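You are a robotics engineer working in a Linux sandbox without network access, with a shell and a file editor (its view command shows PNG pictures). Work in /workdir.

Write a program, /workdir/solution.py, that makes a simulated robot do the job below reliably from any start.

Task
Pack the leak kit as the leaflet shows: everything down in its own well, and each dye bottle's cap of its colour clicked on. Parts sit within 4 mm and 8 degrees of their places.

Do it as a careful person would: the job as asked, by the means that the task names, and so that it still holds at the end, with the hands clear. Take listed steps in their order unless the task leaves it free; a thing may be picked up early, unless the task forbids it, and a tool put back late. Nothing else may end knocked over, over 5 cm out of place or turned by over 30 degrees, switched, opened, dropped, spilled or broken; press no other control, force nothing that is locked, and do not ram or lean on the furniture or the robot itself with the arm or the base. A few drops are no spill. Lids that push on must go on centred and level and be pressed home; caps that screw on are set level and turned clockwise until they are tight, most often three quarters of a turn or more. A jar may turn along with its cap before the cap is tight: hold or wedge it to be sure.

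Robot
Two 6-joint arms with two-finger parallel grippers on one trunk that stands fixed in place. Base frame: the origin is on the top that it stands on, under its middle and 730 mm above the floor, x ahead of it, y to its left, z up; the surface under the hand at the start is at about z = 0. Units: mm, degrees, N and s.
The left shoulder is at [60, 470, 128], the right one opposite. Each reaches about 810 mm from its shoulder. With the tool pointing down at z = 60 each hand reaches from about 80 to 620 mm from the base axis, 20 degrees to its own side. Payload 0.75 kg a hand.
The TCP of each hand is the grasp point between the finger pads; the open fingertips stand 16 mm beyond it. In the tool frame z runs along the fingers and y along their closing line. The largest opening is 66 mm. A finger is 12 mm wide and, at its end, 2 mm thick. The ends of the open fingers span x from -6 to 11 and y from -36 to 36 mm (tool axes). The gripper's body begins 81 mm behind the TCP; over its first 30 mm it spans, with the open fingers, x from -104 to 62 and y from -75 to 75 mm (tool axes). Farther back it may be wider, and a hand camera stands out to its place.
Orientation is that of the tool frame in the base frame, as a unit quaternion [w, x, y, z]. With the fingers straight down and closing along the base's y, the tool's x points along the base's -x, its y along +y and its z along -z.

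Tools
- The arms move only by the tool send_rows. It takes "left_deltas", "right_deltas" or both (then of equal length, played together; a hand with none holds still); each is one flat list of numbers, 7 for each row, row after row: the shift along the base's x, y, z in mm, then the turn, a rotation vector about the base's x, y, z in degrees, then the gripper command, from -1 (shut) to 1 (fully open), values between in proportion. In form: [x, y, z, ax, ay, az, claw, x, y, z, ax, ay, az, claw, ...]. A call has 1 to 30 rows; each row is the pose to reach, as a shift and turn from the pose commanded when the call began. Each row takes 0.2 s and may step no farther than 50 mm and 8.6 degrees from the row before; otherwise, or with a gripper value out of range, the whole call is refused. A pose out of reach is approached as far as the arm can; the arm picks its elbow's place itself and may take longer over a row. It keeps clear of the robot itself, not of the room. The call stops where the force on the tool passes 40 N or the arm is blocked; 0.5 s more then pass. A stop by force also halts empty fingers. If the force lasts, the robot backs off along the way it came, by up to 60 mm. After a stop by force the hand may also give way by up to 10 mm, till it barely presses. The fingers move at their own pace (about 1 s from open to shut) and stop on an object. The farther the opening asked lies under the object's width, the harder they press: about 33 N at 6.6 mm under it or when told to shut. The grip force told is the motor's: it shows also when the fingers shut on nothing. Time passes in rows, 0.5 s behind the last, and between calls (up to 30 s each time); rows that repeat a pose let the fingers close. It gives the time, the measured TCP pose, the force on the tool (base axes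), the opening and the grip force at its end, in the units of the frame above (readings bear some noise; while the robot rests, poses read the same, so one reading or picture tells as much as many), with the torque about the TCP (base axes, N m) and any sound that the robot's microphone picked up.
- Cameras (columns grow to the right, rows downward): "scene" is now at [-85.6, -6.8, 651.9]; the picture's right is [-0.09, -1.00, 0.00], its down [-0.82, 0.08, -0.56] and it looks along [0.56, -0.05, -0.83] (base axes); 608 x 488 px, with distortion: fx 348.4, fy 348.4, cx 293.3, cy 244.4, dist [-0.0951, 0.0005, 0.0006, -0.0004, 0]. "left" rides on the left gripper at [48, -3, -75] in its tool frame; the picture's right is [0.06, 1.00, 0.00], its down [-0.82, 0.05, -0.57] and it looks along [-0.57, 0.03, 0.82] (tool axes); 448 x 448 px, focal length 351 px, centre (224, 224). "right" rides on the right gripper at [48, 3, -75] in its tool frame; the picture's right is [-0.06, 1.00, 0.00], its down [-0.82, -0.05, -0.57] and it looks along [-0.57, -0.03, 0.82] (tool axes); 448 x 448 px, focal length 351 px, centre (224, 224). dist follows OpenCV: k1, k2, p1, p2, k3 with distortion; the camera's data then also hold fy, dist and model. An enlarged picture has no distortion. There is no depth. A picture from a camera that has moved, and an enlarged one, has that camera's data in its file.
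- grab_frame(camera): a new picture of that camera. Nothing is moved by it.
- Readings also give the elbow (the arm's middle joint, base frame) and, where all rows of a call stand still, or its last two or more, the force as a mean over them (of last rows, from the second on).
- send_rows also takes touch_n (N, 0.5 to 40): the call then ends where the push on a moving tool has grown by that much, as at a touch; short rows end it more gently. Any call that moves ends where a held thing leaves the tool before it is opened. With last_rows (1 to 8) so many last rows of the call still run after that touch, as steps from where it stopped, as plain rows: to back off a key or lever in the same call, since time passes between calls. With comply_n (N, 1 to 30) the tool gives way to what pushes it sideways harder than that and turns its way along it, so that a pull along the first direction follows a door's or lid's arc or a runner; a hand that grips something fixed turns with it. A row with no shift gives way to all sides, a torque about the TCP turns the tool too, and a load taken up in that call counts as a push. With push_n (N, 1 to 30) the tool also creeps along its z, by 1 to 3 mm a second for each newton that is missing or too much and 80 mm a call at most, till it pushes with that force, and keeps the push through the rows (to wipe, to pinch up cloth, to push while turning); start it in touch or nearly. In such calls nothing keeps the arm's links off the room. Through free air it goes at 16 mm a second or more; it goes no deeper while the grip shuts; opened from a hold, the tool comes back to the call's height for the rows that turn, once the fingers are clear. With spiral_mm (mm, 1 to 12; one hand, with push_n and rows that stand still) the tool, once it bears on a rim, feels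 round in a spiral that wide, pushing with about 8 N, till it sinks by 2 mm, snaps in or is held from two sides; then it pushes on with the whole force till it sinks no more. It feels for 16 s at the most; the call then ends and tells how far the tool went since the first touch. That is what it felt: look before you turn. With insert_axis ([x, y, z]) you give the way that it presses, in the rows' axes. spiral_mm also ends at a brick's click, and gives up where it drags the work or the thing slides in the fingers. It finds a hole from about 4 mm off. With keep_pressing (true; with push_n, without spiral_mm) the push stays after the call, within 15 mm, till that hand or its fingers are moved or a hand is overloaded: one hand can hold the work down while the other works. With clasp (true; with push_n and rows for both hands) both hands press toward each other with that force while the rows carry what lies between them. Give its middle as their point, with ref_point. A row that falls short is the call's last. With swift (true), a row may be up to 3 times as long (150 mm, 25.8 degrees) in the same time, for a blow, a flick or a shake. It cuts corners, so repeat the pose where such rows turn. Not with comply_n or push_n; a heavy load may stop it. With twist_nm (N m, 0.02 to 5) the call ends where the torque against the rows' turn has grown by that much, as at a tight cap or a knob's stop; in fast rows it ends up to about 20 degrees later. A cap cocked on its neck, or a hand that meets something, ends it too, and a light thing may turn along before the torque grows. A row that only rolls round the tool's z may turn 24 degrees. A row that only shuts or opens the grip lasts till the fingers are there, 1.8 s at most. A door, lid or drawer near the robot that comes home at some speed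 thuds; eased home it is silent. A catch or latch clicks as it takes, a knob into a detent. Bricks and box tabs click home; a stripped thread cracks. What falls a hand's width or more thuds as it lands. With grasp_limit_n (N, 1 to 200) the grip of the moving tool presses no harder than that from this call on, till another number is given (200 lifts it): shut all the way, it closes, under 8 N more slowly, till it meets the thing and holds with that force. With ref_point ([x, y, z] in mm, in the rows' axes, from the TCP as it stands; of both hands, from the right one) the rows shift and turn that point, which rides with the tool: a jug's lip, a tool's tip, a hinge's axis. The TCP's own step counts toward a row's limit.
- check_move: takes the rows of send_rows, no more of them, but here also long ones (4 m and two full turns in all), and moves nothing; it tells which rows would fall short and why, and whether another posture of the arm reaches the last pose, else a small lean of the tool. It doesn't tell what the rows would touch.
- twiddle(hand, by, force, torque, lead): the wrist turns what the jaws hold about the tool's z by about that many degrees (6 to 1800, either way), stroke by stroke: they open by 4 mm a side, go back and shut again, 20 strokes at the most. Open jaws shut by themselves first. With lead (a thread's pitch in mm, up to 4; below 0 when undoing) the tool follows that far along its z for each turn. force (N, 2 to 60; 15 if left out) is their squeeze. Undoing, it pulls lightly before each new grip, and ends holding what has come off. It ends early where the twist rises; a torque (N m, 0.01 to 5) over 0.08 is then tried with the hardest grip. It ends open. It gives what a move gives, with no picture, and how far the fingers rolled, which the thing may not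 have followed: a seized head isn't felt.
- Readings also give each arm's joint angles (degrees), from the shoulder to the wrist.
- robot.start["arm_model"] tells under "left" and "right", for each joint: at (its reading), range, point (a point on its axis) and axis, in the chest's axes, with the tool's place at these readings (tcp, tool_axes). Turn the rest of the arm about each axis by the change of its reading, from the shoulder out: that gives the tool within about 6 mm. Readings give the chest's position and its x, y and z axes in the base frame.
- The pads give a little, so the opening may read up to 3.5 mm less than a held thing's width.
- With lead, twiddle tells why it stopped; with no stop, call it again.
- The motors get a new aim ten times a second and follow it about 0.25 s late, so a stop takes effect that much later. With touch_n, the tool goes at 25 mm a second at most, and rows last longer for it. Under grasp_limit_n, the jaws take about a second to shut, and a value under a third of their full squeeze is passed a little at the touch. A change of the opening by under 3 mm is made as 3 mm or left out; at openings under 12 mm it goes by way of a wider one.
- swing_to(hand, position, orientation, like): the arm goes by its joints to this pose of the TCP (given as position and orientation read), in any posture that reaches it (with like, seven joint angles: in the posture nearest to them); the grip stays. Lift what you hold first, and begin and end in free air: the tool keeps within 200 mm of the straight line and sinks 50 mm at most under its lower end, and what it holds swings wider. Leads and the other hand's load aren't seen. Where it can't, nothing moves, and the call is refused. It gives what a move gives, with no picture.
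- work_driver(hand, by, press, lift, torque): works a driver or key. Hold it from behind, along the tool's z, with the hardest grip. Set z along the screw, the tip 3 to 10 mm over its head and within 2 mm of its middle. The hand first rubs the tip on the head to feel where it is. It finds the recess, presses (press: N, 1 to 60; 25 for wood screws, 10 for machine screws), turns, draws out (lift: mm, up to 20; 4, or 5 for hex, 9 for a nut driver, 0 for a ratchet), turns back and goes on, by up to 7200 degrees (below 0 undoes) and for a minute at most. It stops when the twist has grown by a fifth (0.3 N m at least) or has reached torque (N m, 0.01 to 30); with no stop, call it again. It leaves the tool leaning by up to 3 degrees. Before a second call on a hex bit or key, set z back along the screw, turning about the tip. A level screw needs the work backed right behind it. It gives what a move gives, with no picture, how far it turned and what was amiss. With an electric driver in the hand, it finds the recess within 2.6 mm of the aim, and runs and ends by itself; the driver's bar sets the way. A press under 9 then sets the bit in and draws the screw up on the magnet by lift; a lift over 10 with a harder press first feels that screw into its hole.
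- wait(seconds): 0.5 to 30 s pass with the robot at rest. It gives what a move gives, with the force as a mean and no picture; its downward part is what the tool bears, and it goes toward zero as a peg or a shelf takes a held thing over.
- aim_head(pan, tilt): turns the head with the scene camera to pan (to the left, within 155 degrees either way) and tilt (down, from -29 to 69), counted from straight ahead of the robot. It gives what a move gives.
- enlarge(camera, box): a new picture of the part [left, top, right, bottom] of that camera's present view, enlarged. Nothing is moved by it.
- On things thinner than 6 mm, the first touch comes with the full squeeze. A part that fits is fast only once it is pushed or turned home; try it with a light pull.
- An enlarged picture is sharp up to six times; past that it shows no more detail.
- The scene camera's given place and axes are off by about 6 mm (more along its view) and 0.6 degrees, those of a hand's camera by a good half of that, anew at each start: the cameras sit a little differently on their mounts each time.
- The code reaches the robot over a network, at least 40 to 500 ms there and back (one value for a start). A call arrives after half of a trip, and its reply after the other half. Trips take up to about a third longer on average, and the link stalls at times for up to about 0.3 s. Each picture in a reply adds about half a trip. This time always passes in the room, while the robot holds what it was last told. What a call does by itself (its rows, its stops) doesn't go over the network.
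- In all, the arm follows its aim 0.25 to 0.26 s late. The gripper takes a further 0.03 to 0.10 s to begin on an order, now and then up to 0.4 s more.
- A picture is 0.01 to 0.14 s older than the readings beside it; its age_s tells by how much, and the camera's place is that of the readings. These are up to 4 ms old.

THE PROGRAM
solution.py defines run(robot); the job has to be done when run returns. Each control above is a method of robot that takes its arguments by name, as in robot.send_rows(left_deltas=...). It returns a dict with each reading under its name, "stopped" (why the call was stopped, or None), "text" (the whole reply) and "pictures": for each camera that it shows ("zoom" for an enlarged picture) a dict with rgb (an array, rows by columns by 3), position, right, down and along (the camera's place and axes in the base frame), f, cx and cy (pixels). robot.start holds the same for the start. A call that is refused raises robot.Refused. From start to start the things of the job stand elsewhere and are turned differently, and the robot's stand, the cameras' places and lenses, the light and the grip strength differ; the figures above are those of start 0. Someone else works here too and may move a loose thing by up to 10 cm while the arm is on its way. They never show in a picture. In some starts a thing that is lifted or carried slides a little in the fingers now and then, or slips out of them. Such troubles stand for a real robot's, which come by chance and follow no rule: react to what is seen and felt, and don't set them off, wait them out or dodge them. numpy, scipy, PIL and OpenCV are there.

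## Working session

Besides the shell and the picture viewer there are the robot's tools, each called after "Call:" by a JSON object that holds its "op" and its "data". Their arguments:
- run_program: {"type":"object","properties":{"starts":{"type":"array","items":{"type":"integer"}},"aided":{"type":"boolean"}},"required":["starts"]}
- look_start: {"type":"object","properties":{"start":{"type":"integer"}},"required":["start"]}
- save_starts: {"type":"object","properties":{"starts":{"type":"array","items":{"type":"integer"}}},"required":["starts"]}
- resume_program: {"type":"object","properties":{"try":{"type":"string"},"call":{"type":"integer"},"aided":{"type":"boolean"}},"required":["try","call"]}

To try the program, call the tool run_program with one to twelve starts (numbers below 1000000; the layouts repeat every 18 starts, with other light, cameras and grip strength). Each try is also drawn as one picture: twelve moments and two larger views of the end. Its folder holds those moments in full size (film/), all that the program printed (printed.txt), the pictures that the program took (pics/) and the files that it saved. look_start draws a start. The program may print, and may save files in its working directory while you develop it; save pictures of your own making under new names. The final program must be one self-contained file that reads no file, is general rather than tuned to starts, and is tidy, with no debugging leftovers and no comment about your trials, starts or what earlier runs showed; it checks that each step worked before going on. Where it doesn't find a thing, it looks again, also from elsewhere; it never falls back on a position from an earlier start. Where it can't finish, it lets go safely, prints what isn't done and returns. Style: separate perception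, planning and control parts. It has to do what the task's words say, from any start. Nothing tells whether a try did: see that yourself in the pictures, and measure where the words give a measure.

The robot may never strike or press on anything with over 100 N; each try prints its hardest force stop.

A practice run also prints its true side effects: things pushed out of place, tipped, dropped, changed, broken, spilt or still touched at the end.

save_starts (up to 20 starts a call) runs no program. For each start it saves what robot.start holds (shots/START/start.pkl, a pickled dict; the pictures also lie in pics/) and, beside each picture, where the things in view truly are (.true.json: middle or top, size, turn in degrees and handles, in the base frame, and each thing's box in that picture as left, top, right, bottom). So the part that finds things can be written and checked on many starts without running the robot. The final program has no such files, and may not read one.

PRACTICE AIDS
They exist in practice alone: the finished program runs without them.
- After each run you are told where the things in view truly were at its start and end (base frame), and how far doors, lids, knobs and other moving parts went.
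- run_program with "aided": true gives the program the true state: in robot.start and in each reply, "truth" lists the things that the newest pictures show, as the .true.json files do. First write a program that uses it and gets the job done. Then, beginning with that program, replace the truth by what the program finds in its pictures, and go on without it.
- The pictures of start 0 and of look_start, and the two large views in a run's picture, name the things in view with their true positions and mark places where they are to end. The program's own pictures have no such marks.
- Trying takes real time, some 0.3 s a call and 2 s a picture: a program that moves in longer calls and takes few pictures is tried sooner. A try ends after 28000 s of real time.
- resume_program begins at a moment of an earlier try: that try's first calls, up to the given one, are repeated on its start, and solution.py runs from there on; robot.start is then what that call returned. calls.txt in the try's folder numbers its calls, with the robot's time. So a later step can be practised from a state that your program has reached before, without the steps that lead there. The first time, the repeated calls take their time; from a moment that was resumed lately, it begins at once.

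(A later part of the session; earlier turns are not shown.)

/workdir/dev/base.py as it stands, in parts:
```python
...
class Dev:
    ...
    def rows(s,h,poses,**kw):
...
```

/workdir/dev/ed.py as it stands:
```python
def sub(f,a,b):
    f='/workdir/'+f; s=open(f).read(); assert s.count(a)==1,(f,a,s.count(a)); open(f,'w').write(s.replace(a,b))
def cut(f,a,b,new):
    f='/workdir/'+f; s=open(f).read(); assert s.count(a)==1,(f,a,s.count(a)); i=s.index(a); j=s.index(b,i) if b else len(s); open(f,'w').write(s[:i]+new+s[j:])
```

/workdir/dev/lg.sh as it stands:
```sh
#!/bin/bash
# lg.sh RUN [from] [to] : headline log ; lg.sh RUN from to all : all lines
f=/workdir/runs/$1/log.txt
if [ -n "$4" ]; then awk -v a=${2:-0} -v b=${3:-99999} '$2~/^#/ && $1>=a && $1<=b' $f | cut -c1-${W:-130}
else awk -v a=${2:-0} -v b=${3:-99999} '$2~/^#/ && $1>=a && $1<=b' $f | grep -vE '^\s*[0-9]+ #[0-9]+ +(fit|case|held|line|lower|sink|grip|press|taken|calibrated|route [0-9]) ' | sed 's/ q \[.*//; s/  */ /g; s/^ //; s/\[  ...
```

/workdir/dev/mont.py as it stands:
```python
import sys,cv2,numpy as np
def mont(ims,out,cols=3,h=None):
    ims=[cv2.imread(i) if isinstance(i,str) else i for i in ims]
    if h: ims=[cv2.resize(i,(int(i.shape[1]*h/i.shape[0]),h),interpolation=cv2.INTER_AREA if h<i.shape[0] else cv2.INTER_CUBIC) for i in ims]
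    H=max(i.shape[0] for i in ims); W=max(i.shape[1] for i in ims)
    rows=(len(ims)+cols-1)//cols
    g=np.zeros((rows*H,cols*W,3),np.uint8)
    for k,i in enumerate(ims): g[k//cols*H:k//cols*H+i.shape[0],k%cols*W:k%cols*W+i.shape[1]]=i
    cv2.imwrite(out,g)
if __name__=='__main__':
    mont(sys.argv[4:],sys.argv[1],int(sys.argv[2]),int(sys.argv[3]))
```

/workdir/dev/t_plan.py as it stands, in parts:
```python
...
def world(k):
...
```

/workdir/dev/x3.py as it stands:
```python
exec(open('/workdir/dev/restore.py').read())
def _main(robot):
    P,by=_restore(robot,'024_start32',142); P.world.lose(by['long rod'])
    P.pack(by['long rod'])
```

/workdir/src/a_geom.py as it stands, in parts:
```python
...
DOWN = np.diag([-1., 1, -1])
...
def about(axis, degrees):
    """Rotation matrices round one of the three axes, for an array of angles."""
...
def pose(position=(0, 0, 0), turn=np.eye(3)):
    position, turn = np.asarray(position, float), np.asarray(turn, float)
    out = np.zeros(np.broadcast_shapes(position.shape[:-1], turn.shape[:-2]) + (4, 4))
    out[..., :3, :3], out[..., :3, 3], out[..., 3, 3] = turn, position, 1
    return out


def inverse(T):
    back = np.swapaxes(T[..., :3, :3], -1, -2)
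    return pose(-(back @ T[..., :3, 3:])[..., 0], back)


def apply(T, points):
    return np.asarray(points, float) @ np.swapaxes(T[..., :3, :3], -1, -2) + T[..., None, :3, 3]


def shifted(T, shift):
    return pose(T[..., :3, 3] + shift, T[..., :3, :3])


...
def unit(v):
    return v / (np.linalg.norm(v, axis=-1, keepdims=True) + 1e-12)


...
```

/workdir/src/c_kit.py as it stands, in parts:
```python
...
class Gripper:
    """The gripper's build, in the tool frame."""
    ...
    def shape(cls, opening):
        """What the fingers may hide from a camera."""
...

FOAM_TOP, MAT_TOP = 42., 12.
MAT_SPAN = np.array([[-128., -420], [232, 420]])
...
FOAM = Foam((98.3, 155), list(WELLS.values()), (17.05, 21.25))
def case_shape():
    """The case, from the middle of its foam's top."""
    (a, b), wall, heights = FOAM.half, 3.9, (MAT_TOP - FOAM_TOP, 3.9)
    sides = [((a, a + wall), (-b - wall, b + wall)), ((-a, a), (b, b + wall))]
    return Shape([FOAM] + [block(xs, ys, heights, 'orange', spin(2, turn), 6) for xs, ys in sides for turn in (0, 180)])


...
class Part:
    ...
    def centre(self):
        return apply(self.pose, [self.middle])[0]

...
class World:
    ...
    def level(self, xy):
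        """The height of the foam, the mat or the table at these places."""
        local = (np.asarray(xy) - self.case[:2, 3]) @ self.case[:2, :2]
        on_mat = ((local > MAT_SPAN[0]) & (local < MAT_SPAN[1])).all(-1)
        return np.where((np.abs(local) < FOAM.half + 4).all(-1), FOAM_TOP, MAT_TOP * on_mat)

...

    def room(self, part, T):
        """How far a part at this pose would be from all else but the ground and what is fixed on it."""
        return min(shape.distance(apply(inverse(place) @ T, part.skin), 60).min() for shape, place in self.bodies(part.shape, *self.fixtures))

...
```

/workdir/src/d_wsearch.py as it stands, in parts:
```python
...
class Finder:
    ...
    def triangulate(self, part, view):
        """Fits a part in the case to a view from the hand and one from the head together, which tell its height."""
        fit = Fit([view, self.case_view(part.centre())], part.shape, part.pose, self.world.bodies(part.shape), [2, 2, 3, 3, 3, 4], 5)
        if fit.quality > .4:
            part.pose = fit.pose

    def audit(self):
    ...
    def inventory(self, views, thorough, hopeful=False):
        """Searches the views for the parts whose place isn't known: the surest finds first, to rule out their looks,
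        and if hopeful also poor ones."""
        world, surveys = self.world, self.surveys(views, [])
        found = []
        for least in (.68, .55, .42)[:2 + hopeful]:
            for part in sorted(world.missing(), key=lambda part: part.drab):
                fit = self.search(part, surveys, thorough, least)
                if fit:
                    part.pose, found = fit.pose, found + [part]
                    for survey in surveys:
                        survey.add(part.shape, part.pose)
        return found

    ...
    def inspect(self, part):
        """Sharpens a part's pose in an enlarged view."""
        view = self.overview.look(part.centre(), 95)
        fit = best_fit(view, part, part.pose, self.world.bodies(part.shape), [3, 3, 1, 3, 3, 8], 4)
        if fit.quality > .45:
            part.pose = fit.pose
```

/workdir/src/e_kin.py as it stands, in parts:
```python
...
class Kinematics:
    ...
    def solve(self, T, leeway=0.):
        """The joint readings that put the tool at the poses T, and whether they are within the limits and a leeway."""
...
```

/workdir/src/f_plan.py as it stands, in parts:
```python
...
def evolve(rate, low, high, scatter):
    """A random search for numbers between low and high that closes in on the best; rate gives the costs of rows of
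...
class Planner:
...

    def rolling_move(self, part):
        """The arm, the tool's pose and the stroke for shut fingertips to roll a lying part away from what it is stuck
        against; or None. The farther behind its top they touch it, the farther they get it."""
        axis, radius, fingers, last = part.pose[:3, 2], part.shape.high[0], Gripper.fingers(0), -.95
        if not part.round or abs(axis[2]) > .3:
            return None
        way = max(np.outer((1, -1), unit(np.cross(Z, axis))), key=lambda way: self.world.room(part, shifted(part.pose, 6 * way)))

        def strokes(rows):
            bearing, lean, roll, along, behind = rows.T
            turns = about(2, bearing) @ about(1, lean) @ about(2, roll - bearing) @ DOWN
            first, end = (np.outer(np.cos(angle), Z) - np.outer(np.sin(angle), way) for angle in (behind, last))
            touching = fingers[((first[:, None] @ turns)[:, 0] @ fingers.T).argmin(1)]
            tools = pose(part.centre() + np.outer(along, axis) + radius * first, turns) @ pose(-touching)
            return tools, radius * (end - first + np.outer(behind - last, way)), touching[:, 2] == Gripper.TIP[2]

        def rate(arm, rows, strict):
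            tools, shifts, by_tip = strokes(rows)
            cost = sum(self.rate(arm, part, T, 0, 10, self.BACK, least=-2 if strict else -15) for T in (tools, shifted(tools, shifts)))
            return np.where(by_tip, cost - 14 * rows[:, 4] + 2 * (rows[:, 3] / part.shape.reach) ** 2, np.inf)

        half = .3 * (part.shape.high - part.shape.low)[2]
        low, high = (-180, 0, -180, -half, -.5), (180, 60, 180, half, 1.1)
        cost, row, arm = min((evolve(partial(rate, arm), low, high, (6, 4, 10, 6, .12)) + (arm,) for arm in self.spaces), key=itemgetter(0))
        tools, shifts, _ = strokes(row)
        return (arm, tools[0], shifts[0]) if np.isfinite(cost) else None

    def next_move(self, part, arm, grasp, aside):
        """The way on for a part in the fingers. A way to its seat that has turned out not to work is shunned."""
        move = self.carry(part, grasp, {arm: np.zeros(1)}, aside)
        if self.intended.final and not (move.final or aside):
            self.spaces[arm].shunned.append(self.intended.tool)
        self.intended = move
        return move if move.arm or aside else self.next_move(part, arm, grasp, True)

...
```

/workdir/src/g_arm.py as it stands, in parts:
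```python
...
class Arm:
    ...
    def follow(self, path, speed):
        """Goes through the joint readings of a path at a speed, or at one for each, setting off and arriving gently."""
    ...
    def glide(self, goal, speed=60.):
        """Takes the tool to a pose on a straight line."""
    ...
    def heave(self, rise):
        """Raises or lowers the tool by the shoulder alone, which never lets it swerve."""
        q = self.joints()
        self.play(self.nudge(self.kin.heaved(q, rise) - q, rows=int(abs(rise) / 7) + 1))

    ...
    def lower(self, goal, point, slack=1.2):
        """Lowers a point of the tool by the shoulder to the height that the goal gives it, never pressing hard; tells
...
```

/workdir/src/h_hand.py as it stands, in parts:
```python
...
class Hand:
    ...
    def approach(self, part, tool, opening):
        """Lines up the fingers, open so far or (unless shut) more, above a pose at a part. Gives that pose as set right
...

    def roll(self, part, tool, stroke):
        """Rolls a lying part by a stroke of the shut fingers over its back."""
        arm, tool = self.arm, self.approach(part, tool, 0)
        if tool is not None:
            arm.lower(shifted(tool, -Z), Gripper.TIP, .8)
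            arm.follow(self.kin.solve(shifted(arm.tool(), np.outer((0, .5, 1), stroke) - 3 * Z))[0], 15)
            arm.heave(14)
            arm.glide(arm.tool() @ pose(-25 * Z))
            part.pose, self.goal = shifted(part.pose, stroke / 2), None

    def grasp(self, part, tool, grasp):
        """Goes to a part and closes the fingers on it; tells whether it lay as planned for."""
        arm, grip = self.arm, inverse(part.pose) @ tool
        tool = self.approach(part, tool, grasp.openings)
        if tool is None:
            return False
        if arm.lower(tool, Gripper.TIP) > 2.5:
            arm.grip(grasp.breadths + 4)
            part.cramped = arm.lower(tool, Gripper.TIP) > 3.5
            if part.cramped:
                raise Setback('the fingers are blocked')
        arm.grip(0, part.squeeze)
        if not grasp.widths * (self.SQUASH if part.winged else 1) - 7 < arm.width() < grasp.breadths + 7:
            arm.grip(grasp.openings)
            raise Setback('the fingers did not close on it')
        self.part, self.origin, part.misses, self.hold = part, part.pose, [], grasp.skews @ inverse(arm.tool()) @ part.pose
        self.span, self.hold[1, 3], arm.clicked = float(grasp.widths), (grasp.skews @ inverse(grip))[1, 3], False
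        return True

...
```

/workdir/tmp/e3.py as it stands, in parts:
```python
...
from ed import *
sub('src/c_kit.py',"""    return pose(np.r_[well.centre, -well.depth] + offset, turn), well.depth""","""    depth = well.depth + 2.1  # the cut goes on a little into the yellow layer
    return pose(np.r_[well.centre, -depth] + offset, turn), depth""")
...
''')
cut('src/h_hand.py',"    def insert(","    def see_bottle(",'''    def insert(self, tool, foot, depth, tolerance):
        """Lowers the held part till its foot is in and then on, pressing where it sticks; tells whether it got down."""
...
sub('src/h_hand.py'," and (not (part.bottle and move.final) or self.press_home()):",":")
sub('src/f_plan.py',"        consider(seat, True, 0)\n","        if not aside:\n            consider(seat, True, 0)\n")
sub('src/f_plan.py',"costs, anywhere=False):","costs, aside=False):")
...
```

Call:
{"op": "resume_program", "data": {"try": "024_start32", "call": 420, "aided": true}}

```text
start 32: the program ran to its end; ended at 708 s after 62 calls; force stops 0; side effects: none; picture: runs/028_start32/film.png
truly, at the start (base frame, mm): widest drain bung middle [629.0, 201.0, 37.0], turned -87.0 degrees; wide drain bung middle [275.0, -382.0, 25.0], turned 108.0 degrees; narrow drain bung middle [365.0, 160.0, 37.0], turned 90.0 degrees; narrowest drain bung middle [541.0, -407.0, 37.0], turned -52.0 degrees; dye bottle middle [523.0, 256.0, 48.0], turned -147.0 degrees; dye bottle middle [366.0, -273.0, 48.0], turned -177.0 degrees; dye bottle middle [245.0, 260.0, 14.0], turned 88.0 degrees; sniffer bell middle [631.0, -448.0, 38.0], turned -7.0 degrees; pressure gauge middle [467.0, -370.0, 25.0], turned 0.0 degrees; smoke pellet pack middle [474.0, 281.0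, 30.0], turned 4.0 degrees; purple torch middle [605.0, -210.0, 31.0], turned 90.0 degrees; long listening rod middle [605.0, -55.0, 26.0], turned 90.0 degrees; short listening rod middle [605.0, 100.0, 26.0], turned 90.0 degrees; bottle cap middle [501.0, -255.0, 22.0], turned -166.0 degrees; bottle cap middle [620.0, 289.0, 22.0], turned -128.0 degrees; bottle cap middle [410.0, -465.0, 22.0], turned -150.0 degrees
truly, at the end (base frame, mm): widest drain bung middle [372.0, -186.0, 50.0], turned -91.0 degrees; wide drain bung middle [373.0, -120.0, 49.0], turned 90.0 degrees; narrow drain bung middle [372.0, -64.0, 49.0], turned -90.0 degrees; narrowest drain bung middle [373.0, -18.0, 49.0], turned -90.0 degrees; dye bottle middle [523.0, 256.0, 48.0], turned -147.0 degrees; dye bottle middle [366.0, -273.0, 48.0], turned -177.0 degrees; dye bottle middle [245.0, 260.0, 14.0], turned 88.0 degrees; sniffer bell middle [374.0, 46.0, 52.0], turned 145.0 degrees; pressure gauge middle [438.0, -23.0, 40.0], turned 90.0 degrees; smoke pellet pack middle [438.0, 53.0, 42.0], turned -89.0 degrees; purple torch middle [605.0, -210.0, 31.0], turned 90.0 degrees; long listening rod middle [544.0, -46.0, 19.0], turned 90.0 degrees; short listening rod middle [605.0, 100.0, 26.0], turned 90.0 degrees; bottle cap middle [501.0, -257.0, 22.0], turned -79.0 degrees; bottle cap middle [622.0, 288.0, 22.0], turned -45.0 degrees; bottle cap middle [411.0, -466.0, 22.0], turned -65.0 degrees
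truly, parts that move: kitchen scale tare button slides from 0 (shut) to 2 (open) mm: -0 at the start, -0 to -0 on the way, -0 at the end
```

```bash
cd /workdir && W=190 dev/lg.sh 028_start32 0 9999 all | grep -vE " (sink|stray) " | head -30; python3 dev/mont.py tmp/m.png 3 400 runs/028_start32/d000[1-3].jpg
```

```text
 596 #14 FOUND [] missing ['long rod'] 2.10
 596 #14 SCOUT long rod
 608 #17 FOUND [('long rod', [548.0, -102.0, 19.0])] missing [] 0.58
 608 #17    plan long rod False 0.06
 608 #17 MAKESHIFT long rod None 0.94
 617 #19 OVERLOOK long rod
 624 #22    case d1 q0.91/351 [-0.3 -0.9 -0.5 -0.1  0.1 -0.1]
 624 #22    fit long rod d2 q0.62/82 [-1.  43.8  0.1  0.1 -0.   0.3]
 624 #22    fit long rod d3 q0.71/65 [-4.9 47.6 -0.5  1.1 -0.   0.4]
 624 #22 LEFT long rod [ 52.  -45.  -22.2   0.1   0.   -0.3] TRUE [-3.3 11.7 -0.1] tilt 52 yaw 90.0
 624 #25    plan long rod False 0.07
 624 #25 MAKESHIFT long rod None 0.82
 624 #25 OVERLOOK long rod
 635 #27    case d4 q0.94/606 [ 0.  -1.1 -1.  -0.2  0.2 -0.1]
 635 #27    fit long rod d5 q0.58/81 [-0.   1.2  0.  -0.2  0.   0.3]
 635 #27    fit long rod d6 q0.57/81 [-0.   0.9  0.1 -1.1  0.   0.4]
 635 #27 LEFT long rod [ 52.  -43.7 -22.1  -0.1  -0.    0. ] TRUE [-3.2 10.5 -0.1] tilt 52 yaw 90.0
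 635 #30    plan long rod False 0.06
 635 #30 MAKESHIFT long rod None 0.85
 635 #30 OVERLOOK long rod
 645 #32    case d7 q0.93/614 [-0.1 -1.  -0.7 -0.1  0.2 -0.1]
 645 #32    fit long rod d8 q0.57/81 [ 0.1  0.  -0.1  0.  -0.  -0.1]
 645 #32    fit long rod d9 q0.59/80 [ 0.1  0.5 -2.1 -0.4 -0.  -0.1]
 645 #32 LEFT long rod [ 52.1 -43.7 -22.2  -0.1  -0.   -0.1] TRUE [-3.3 10.5 -0. ] tilt 52 yaw 90.0
 645 #35    plan long rod False 0.07
 645 #35 MAKESHIFT long rod None 0.78
 645 #35 OVERLOOK long rod
 654 #37    case d10 q0.94/605 [-0.  -0.9 -0.7 -0.2  0.2 -0.1]
 654 #37    fit long rod d11 q0.62/81 [-0.1  0.1 -0.   0.1 -0.   0. ]
 654 #37    fit long rod d12 q0.58/81 [-0.1 -0.6  0.1 -1.3  0.   0.1]
```

View /workdir/tmp/m.png

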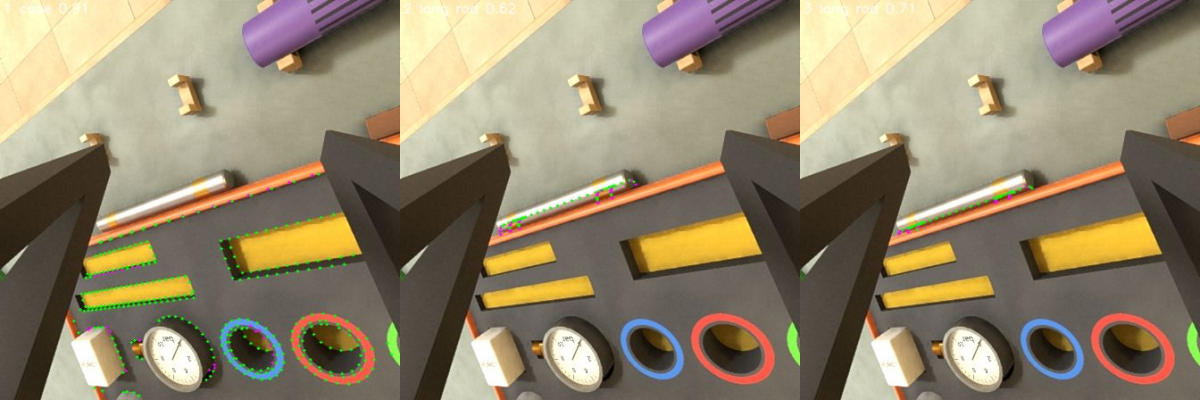

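```bash
cd /workdir && cat > dev/e1.py <<'EOF'
from ed import *
f='src/c_kit.py'
sub(f,"FOAM_TOP, MAT_TOP = 42., 12.","FOAM_TOP, MAT_TOP, WALL = 42., 12., 3.9")
sub(f,"""    (a, b), wall, heights = FOAM.half, 3.9, (MAT_TOP - FOAM_TOP, 3.9)
    sides = [((a, a + wall), (-b - wall, b + wall)), ((-a, a), (b, b + wall))]""","""    (a, b), heights = FOAM.half, (MAT_TOP - FOAM_TOP, WALL)
    sides = [((a, a + WALL), (-b - WALL, b + WALL)), ((-a, a), (b, b + WALL))]""")
sub(f,"FOAM.half + 4).all(-1), FOAM_TOP","FOAM.half + WALL).all(-1), FOAM_TOP")
sub(f,'''    def room(self, part, T):''','''    def out_of_wall(self, part, T):
        """A part's pose, moved out of the case's wall if it lies on the mat and reaches into that."""
        local, half = apply(inverse(self.case) @ T, part.skin), FOAM.half + WALL
        k = (np.abs(local.mean(0)[:2]) - half).argmax()
        side, inside = np.sign(local[:, k].mean()), (np.abs(local[:, :2]) < half).all(1) & (local[:, 2] < WALL)
        depth = (half[k] - side * local[inside, k]).max(initial=0)
        return shifted(T, self.case[:3, k] * side * depth) if depth < 14 and local[:, 2].min() < MAT_TOP - FOAM_TOP + 4 else T

    def room(self, part, T):''')
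f='src/d_wsearch.py'
sub(f,"part.pose, found = fit.pose, found + [part]","part.pose, found = world.out_of_wall(part, fit.pose), found + [part]")
sub(f,"""        if fit.quality > .45:
            part.pose = fit.pose""","""        if fit.quality > .45:
            part.pose = self.world.out_of_wall(part, fit.pose)""")
f='src/h_hand.py'
sub(f,"""        part.pose = fit.pose
        if fit.quality < .45:""","""        part.pose = self.world.out_of_wall(part, fit.pose)
        if fit.quality < .45:""")
EOF
cd dev && python3 e1.py && cd .. && ./build.sh 900 dev/x3.py
```

```text
built 2650
```

Call:
{"op": "resume_program", "data": {"try": "024_start32", "call": 420, "aided": true}}

```text
start 32: the program ran to its end; ended at 845 s after 155 calls; force stops 0; side effects: none; picture: runs/029_start32/film.png
truly, at the start (base frame, mm): widest drain bung middle [629.0, 201.0, 37.0], turned -87.0 degrees; wide drain bung middle [275.0, -382.0, 25.0], turned 108.0 degrees; narrow drain bung middle [365.0, 160.0, 37.0], turned 90.0 degrees; narrowest drain bung middle [541.0, -407.0, 37.0], turned -52.0 degrees; dye bottle middle [523.0, 256.0, 48.0], turned -147.0 degrees; dye bottle middle [366.0, -273.0, 48.0], turned -177.0 degrees; dye bottle middle [245.0, 260.0, 14.0], turned 88.0 degrees; sniffer bell middle [631.0, -448.0, 38.0], turned -7.0 degrees; pressure gauge middle [467.0, -370.0, 25.0], turned 0.0 degrees; smoke pellet pack middle [474.0, 281.0, 30.0], turned 4.0 degrees; purple torch middle [605.0, -210.0, 31.0], turned 90.0 degrees; long listening rod middle [605.0, -55.0, 26.0], turned 90.0 degrees; short listening rod middle [605.0, 100.0, 26.0], turned 90.0 degrees; bottle cap middle [501.0, -255.0, 22.0], turned -166.0 degrees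; bottle cap middle [620.0, 289.0, 22.0], turned -128.0 degrees; bottle cap middle [410.0, -465.0, 22.0], turned -150.0 degrees
truly, at the end (base frame, mm): widest drain bung middle [372.0, -186.0, 50.0], turned -91.0 degrees; wide drain bung middle [373.0, -120.0, 49.0], turned 90.0 degrees; narrow drain bung middle [372.0, -64.0, 49.0], turned -90.0 degrees; narrowest drain bung middle [373.0, -18.0, 49.0], turned -90.0 degrees; dye bottle middle [523.0, 256.0, 48.0], turned -147.0 degrees; dye bottle middle [366.0, -273.0, 48.0], turned -177.0 degrees; dye bottle middle [245.0, 260.0, 14.0], turned 88.0 degrees; sniffer bell middle [374.0, 46.0, 52.0], turned 145.0 degrees; pressure gauge middle [438.0, -23.0, 40.0], turned 90.0 degrees; smoke pellet pack middle [438.0, 53.0, 42.0], turned -89.0 degrees; purple torch middle [605.0, -210.0, 31.0], turned 90.0 degrees; long listening rod middle [545.0, -45.0, 19.0], turned 89.0 degrees; short listening rod middle [605.0, 100.0, 26.0], turned 90.0 degrees; bottle cap middle [501.0, -257.0, 22.0], turned -79.0 degrees; bottle cap middle [622.0, 288.0, 22.0], turned -45.0 degrees; bottle cap middle [411.0, -466.0, 22.0], turned -65.0 degrees
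truly, parts that move: kitchen scale tare button slides from 0 (shut) to 2 (open) mm: -0 at the start, -0 to -0 on the way, -0 at the end
```

```bash
cd /workdir && W=190 dev/lg.sh 029_start32 0 9999 all | grep -vE " (case|sink|stray|held) " | head -48
```

```text
 596 #14 FOUND [] missing ['long rod'] 2.46
 596 #14 SCOUT long rod
 609 #17 FOUND [('long rod', [561.0, -56.0, 20.0])] missing [] 0.88
 609 #17    plan long rod False 0.07
 609 #17 MAKESHIFT long rod ('right', array([22. ,  0. ,  5.1]), array([-2.7])) 1.61
 619 #19 TAKE long rod right [560.7 -56.5  19.9] tilt 48 w 14.10 q [ 30.3  64.6  32.6  48.7  65.9 -32.2]
 624 #22    fit long rod d2 q0.15/72 [-3.8 -5.6 -0.3 -0.   0.  -0.4]
 624 #22    fit long rod d3 q0.48/50 [ -8.   -0.7  -2.9 -10.2   0.8   5.2]
 624 #22 NEAR long rod None
 624 #22   taken False TRUE [-10.7  11.2   1.9] tilt 52 yaw 90.0
 624 #22    plan long rod False 0.06
 624 #22 MAKESHIFT long rod None 1.23
 624 #22 OVERLOOK long rod
 632 #24    fit long rod d5 q0.52/119 [-1.2 -2.1  0.1  0.9  0.4  3. ]
 632 #24    fit long rod d6 q0.61/119 [-1.2 -1.6  3.4  5.4  0.3  3. ]
 632 #24 LEFT long rod [ 60.5 -45.9 -20.7  -1.8  -0.    1.9] TRUE [-11.7  12.7  -1.5] tilt 52 yaw 90.0
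 632 #27    plan long rod False 0.07
 632 #27 MAKESHIFT long rod None 1.38
 632 #27 ROLL long rod right [555.7 -58.7  20.5] [13.7  0.5 -2.9] z [  4.2  41.9 -90.7] y [-17.2  89.7  40.6] TRUE [-11.7  12.7  -1.5] tilt 52 yaw 90.0
 649 #30    fit long rod d8 q0.67/67 [-1.8 -1.2 -0.3  0.  -0.  -1.1]
 649 #30    fit long rod d9 q0.70/66 [-2.1 -1.   0.5  1.2  0.  -0.7]
 651 #32    fit long rod d11 q0.67/36 [-1.   1.7  0.1 -0.1  0.   0.4]
 651 #32    fit long rod d12 q0.00/0 [-3.2  2.6 -1.2 -0.1 -0.  -1.6]
 653 #33    line [-0.4  0.2 -0.1 -0.3  0.2] -> [-0.4  0.2 -0.1 -0.3  0.2] h9 0
 657 #36    lower [ 0.8  1.3 -0.   0.4 -0.1 -0.1] 3
 662 #39   rolled TRUE [-16.8  12.    0. ] tilt 63 yaw 90.0
 662 #40    fit long rod d15 q0.42/76 [-5.2  1.5  0.4  0.7  0.1  1.1]
 662 #40    fit long rod d16 q0.65/62 [-7.5  0.2 -0.4  3.1  0.  -1.4]
 662 #40 LEFT long rod [ 59.1 -45.  -22.7   1.2   0.   -0.2] TRUE [-9.4 11.8  0.5] tilt 63 yaw 90.0
 662 #43    plan long rod False 0.07
 662 #43 MAKESHIFT long rod None 1.43
 662 #43 ROLL long rod right [554.4 -57.8  18.5] [12.7 -0.  -2.9] z [-12.8  59.7 -79.2] y [-22.3  76.1  60.9] TRUE [-9.4 11.8  0.5] tilt 63 yaw 90.0
 676 #46    fit long rod d18 q0.60/88 [ 0.6  1.5 -0.1 -0.6  0.  -1.6]
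 676 #46    fit long rod d19 q0.68/96 [ 1.5  0.3  1.6 -2.1 -0.   0.5]
 679 #48    fit long rod d21 q0.82/89 [ 0.3 -0.1  0.4  0.  -0.  -0.5]
 682 #50    line [-0.2  1.2  0.2 -0.1  0.1] -> [ 0.1 -0.3 -0.2 -0.1  0.1] h9 1
 683 #51    lower [-1.5  0.9  0.5  0.2  0.1  0.2] 1
 688 #54   rolled TRUE [-18.5  11.6  -0. ] tilt 59 yaw 90.0
 688 #55    fit long rod d24 q0.32/138 [-0.   1.2  0.2  0.1 -0.  -0.7]
 688 #55    fit long rod d25 q0.57/96 [-8.6 -0.1 -0.  -3.1  0.   1.1]
 688 #55 LEFT long rod [ 59.3 -44.9 -22.3  -3.9  -0.    0.9] TRUE [-10.5  11.7   0. ] tilt 59 yaw 90.0
 688 #58    plan long rod False 0.06
 688 #58 MAKESHIFT long rod None 1.10
 688 #58 ROLL long rod right [554.5 -57.7  19. ] [13.   0.2 -2.9] z [ -2.8  48.4 -87.4] y [-14.1  86.4  48.3] TRUE [-10.5  11.7   0. ] tilt 59 yaw 90.0
 701 #61    fit long rod d27 q0.67/72 [-0.1 -0.4 -0.4 -0.2 -0.1 -0.8]
 701 #61    fit long rod d28 q0.76/74 [-0.7 -0.2  1.5  2.5  0.   0.1]
 703 #63    fit long rod d30 q0.66/62 [-0.6  0.1  0.3  0.5  0.  -0.1]
 703 #63    fit long rod d31 q0.69/62 [-0.7  0.   0.4  0.6  0.  -0.1]
```

```bash
cd /workdir && cat > dev/e1.py <<'EOF'
from ed import *
f='src/f_plan.py'
cut(f,"    def rolling_move(self, part):","    def next_move(self",'''    def rolling_move(self, part):
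        """The arm, the tool's pose and a level stroke for shut fingertips to roll a lying part away from what it is
        stuck against; or None. The farther behind its top they touch it, the farther they get it."""
        axis, radius, fingers = part.pose[:3, 2], part.shape.high[0], Gripper.fingers(0)
        if not part.round or abs(axis[2]) > .3:
            return None
        way = max(np.outer((1, -1), unit(np.cross(Z, axis))), key=lambda way: self.world.room(part, shifted(part.pose, 6 * way)))
        stroke = (2 * radius + 8) * way

        def touches(rows):
            bearing, lean, roll, along, behind = rows.T
            turns = about(2, bearing) @ about(1, lean) @ about(2, roll - bearing) @ DOWN
            outward = np.outer(np.cos(behind), Z) - np.outer(np.sin(behind), way)
            foremost = fingers[((outward[:, None] @ turns)[:, 0] @ fingers.T).argmin(1)]
            return pose(part.centre() + np.outer(along, axis) + radius * outward, turns) @ pose(-foremost), foremost[:, 2] == Gripper.TIP[2]

        def rate(arm, rows, strict):
            tools, by_tip = touches(rows)
            cost = sum(self.rate(arm, part, T, 0, 10, self.BACK, least=-2 if strict else -15) for T in (tools, shifted(tools, stroke)))
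            return np.where(by_tip, cost - 14 * rows[:, 4] + 2 * (rows[:, 3] / part.shape.reach) ** 2, np.inf)

        half = .3 * (part.shape.high - part.shape.low)[2]
        low, high = (-180, 0, -180, -half, -.5), (180, 60, 180, half, 1.1)
        cost, row, arm = min((evolve(partial(rate, arm), low, high, (6, 4, 10, 6, .12)) + (arm,) for arm in self.spaces), key=itemgetter(0))
        return (arm, shifted(touches(row)[0][0], -2 * way), stroke) if np.isfinite(cost) else None

''')
f='src/h_hand.py'
cut(f,"    def roll(self","    def grasp(self",'''    def roll(self, part, tool, stroke):
        """Rolls a lying part by a stroke of the shut fingers, a little below its top."""
        arm, tool = self.arm, self.approach(part, tool, 0)
        if tool is not None:
            top = self.world.level(part.centre()[:2]) + 2 * part.shape.high[0]
            tool = shifted(tool, min(top - 2 - apply(tool, Gripper.fingers(0))[:, 2].min(), 0) * Z)
            arm.lower(tool, Gripper.TIP, .8)
            arm.follow(self.kin.solve(shifted(tool, np.outer((0, .5, 1), stroke)))[0], 15)
            arm.heave(14)
            arm.glide(arm.tool() @ pose(-25 * Z))
            part.pose, self.goal = shifted(part.pose, stroke / 3), None

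''')
EOF
cd dev && python3 e1.py && cd .. && ./build.sh 900 dev/x3.py
```

```text
built 2651
```

Call:
{"op": "resume_program", "data": {"try": "024_start32", "call": 420, "aided": true}}

```text
start 32: the program ran to its end; ended at 870 s after 169 calls; force stops 0; side effects: none; picture: runs/030_start32/film.png
truly, at the start (base frame, mm): widest drain bung middle [629.0, 201.0, 37.0], turned -87.0 degrees; wide drain bung middle [275.0, -382.0, 25.0], turned 108.0 degrees; narrow drain bung middle [365.0, 160.0, 37.0], turned 90.0 degrees; narrowest drain bung middle [541.0, -407.0, 37.0], turned -52.0 degrees; dye bottle middle [523.0, 256.0, 48.0], turned -147.0 degrees; dye bottle middle [366.0, -273.0, 48.0], turned -177.0 degrees; dye bottle middle [245.0, 260.0, 14.0], turned 88.0 degrees; sniffer bell middle [631.0, -448.0, 38.0], turned -7.0 degrees; pressure gauge middle [467.0, -370.0, 25.0], turned 0.0 degrees; smoke pellet pack middle [474.0, 281.0, 30.0], turned 4.0 degrees; purple torch middle [605.0, -210.0, 31.0], turned 90.0 degrees; long listening rod middle [605.0, -55.0, 26.0], turned 90.0 degrees; short listening rod middle [605.0, 100.0, 26.0], turned 90.0 degrees; bottle cap middle [501.0, -255.0, 22.0], turned -166.0 degrees; bottle cap middle [620.0, 289.0, 22.0], turned -128.0 degrees; bottle cap middle [410.0, -465.0, 22.0], turned -150.0 degrees
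truly, at the end (base frame, mm): widest drain bung middle [372.0, -186.0, 50.0], turned -91.0 degrees; wide drain bung middle [373.0, -120.0, 49.0], turned 90.0 degrees; narrow drain bung middle [372.0, -64.0, 49.0], turned -90.0 degrees; narrowest drain bung middle [373.0, -18.0, 49.0], turned -90.0 degrees; dye bottle middle [523.0, 256.0, 48.0], turned -147.0 degrees; dye bottle middle [366.0, -273.0, 48.0], turned -177.0 degrees; dye bottle middle [245.0, 260.0, 14.0], turned 88.0 degrees; sniffer bell middle [374.0, 46.0, 52.0], turned 145.0 degrees; pressure gauge middle [438.0, -23.0, 40.0], turned 90.0 degrees; smoke pellet pack middle [438.0, 53.0, 42.0], turned -89.0 degrees; purple torch middle [605.0, -210.0, 31.0], turned 90.0 degrees; long listening rod middle [485.0, -1.0, 41.0], turned 90.0 degrees; short listening rod middle [605.0, 100.0, 26.0], turned 90.0 degrees; bottle cap middle [501.0, -257.0, 22.0], turned -79.0 degrees; bottle cap middle [622.0, 288.0, 22.0], turned -45.0 degrees; bottle cap middle [411.0, -466.0, 22.0], turned -65.0 degrees
truly, parts that move: kitchen scale tare button slides from 0 (shut) to 2 (open) mm: -0 at the start, -0 to -0 on the way, -0 at the end
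```

```bash
cd /workdir && W=190 dev/lg.sh 030_start32 0 9999 all | grep -vE " (case|sink|stray|held|fit|plan|line) " | head -48
```

```text
 596 #14 FOUND [] missing ['long rod'] 2.39
 596 #14 SCOUT long rod
 608 #17 FOUND [] missing ['long rod'] 1.70
 613 #19 FOUND [] missing ['long rod'] 1.48
 618 #21 FOUND [] missing ['long rod'] 1.43
 624 #23 FOUND [] missing ['long rod'] 0.75
 634 #26 FOUND [('long rod', [561.0, -58.0, 19.0])] missing [] 0.67
 634 #26 MAKESHIFT long rod None 1.76
 642 #27 OVERLOOK long rod
 649 #30 LEFT long rod [ 60.  -45.9 -20.2  -1.5  -0.   -0.1] TRUE [-11.3  12.7  -2. ] tilt 52 yaw 90.0
 649 #33 MAKESHIFT long rod None 1.36
 649 #33 ROLL long rod right [555.3 -58.7  21. ] [22.1 -0.  -0. ] z [ -0.7  52.7 -85. ] y [-15.   84.   52.2] TRUE [-11.3  12.7  -2. ] tilt 52 yaw 90.0
 673 #42    lower [ 1.8  1.   2.5  0.2 -0.   0.1] 3
 679 #45   rolled TRUE [-12.9  11.9  -2.2] tilt 88 yaw 90.0
 679 #46 LEFT long rod [ 64.  -44.8 -20.5  -1.4  -0.   -0.3] TRUE [-10.2  11.6  -1.8] tilt 88 yaw 90.0
 679 #49 MAKESHIFT long rod None 1.49
 679 #49 ROLL long rod right [559.2 -57.6  20.8] [22.1 -0.1 -0. ] z [ 12.2  38.5 -91.5] y [-20.2  91.2  35.7] TRUE [-10.2  11.6  -1.8] tilt 88 yaw 90.0
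 698 #58    lower [ 1.9  2.1  2.8  0.2 -0.3  0.2] 3
 704 #61   rolled TRUE [-20.8  11.5  -1.7] tilt 56 yaw 90.0
 704 #62 NEAR long rod None
 704 #62 LEFT long rod None 
 711 #69 FOUND [] missing ['long rod'] 2.10
 711 #69 SCOUT long rod
 721 #72 FOUND [('long rod', [561.0, -59.0, 19.0])] missing [] 0.78
 721 #72 MAKESHIFT long rod None 1.58
 731 #74 OVERLOOK long rod
 738 #77 LEFT long rod [ 60.5 -45.3 -21.   -1.4  -0.   -0.1] TRUE [-10.8  12.1  -1.2] tilt 56 yaw 90.0
 738 #80 MAKESHIFT long rod None 1.32
 738 #80 ROLL long rod right [555.8 -58.1  20.2] [22.1  0.  -0. ] z [ -6.1  60.7 -79.3] y [-22.3  76.6  60.3] TRUE [-10.8  12.1  -1.2] tilt 56 yaw 90.0
 768 #93    lower [ 1.5 -0.6  2.6  0.3  0.2 -0.4] 3
 773 #96   rolled TRUE [-13.1  12.3  -1.8] tilt 92 yaw 90.0
 773 #97 LEFT long rod [ 64.8 -43.8 -20.5  -1.   -0.   -0.1] TRUE [-11.   10.6  -1.7] tilt 92 yaw 90.0
 773 #100 MAKESHIFT long rod None 1.52
 773 #100 ROLL long rod right [560.  -56.6  20.7] [22.1 -0.  -0. ] z [ 14.8  32.6 -93.4] y [-20.7  93.4  29.3] TRUE [-11.   10.6  -1.7] tilt 92 yaw 90.0
 794 #109    lower [ 1.2  1.2  2.3  0.3 -0.4 -0.2] 3
 799 #112   rolled TRUE [-12.4  11.4  -1.7] tilt 135 yaw 90.0
 799 #113 LEFT long rod [ 69.8 -44.4 -20.7  -1.7  -0.   -0.6] TRUE [-11.1  11.2  -1.5] tilt 135 yaw 90.0
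 799 #116 MAKESHIFT long rod ('right', array([ 6.3,  0. , 10.6]), array([-2.2])) 1.78
 799 #116 TAKE long rod right [565.1 -57.2  20.5] tilt 39 w 14.10 q [ 27.   63.3  30.5  39.7  78.5 -45.6]
 822 #129    lower [ 1.9 -2.3 12.5  0.4 -0.1 -1.5] 3
 823 #130    grip 20.85 -> 20.60 0.10
 827 #133    lower [ 3.9 -4.7  1.2  0.2  0.7 -2. ] 3
 828 #134    grip 0.00 -> 12.80 32.90
 828 #134   taken True TRUE [-4.1 13.3 -2. ] tilt 127 yaw 77.0
 829 #136 SET long rod final cost 7.40 tilt 36 lift 6.2 q [ 35.8  44.3  60.9  36.9  60.  -63.5]
 829 #136    route 2.05 0.02
 855 #157    lower [ 0.6  0.8 -0.9 -0.1  0.6  0. ] 2
 860 #161    lower [ 0.7  0.4 -2.5 -0.2  0.7  0. ] 3
```

```bash
cd /workdir && cat build.sh && wc -l src/*.py && ls dev && ls
```

```text
#!/bin/bash
# build.sh            -> clean solution.py ;  build.sh WATCHDOG_S [extra.py] -> dev build with hooks
cd /workdir; cat src/*.py > solution.py
if [ -n "$1" ]; then cat dev/hooks.py >> solution.py; echo "_WATCH=$1" >> solution.py; [ -n "$2" ] && cat "$2" >> solution.py; fi
python3 -c "import runpy; runpy.run_path('/workdir/solution.py')" && echo built $(wc -l < solution.py)
    97 src/a_geom.py
   276 src/b_solids.py
   353 src/c_kit.py
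   225 src/d_vision.py
   364 src/d_wsearch.py
   121 src/e_kin.py
   317 src/f_plan.py
   218 src/g_arm.py
   398 src/h_hand.py
   170 src/i_job.py
  2539 total
armfit.py
ba.py
base.py
caseba.py
caseba2.py
casefit.py
clear0.py
e1.py
ed.py
env.py
fake.py
fr.py
fr2.py
hooks.py
lagfit.py
lg.sh
mont.py
p1.py
p2.py
p3.py
p4.py
plot.py
refit.py
restore.py
scenedata.py
shapefit.py
shapes.py
show.py
state.py
t_cal.py
t_plan.py
t_scene.py
t_survey.py
t_tones.py
truth.py
v.py
x1.py
x2.py
x3.py
build.sh
dev
pics
runs
shots
solution.py
src
start0
tmp
```

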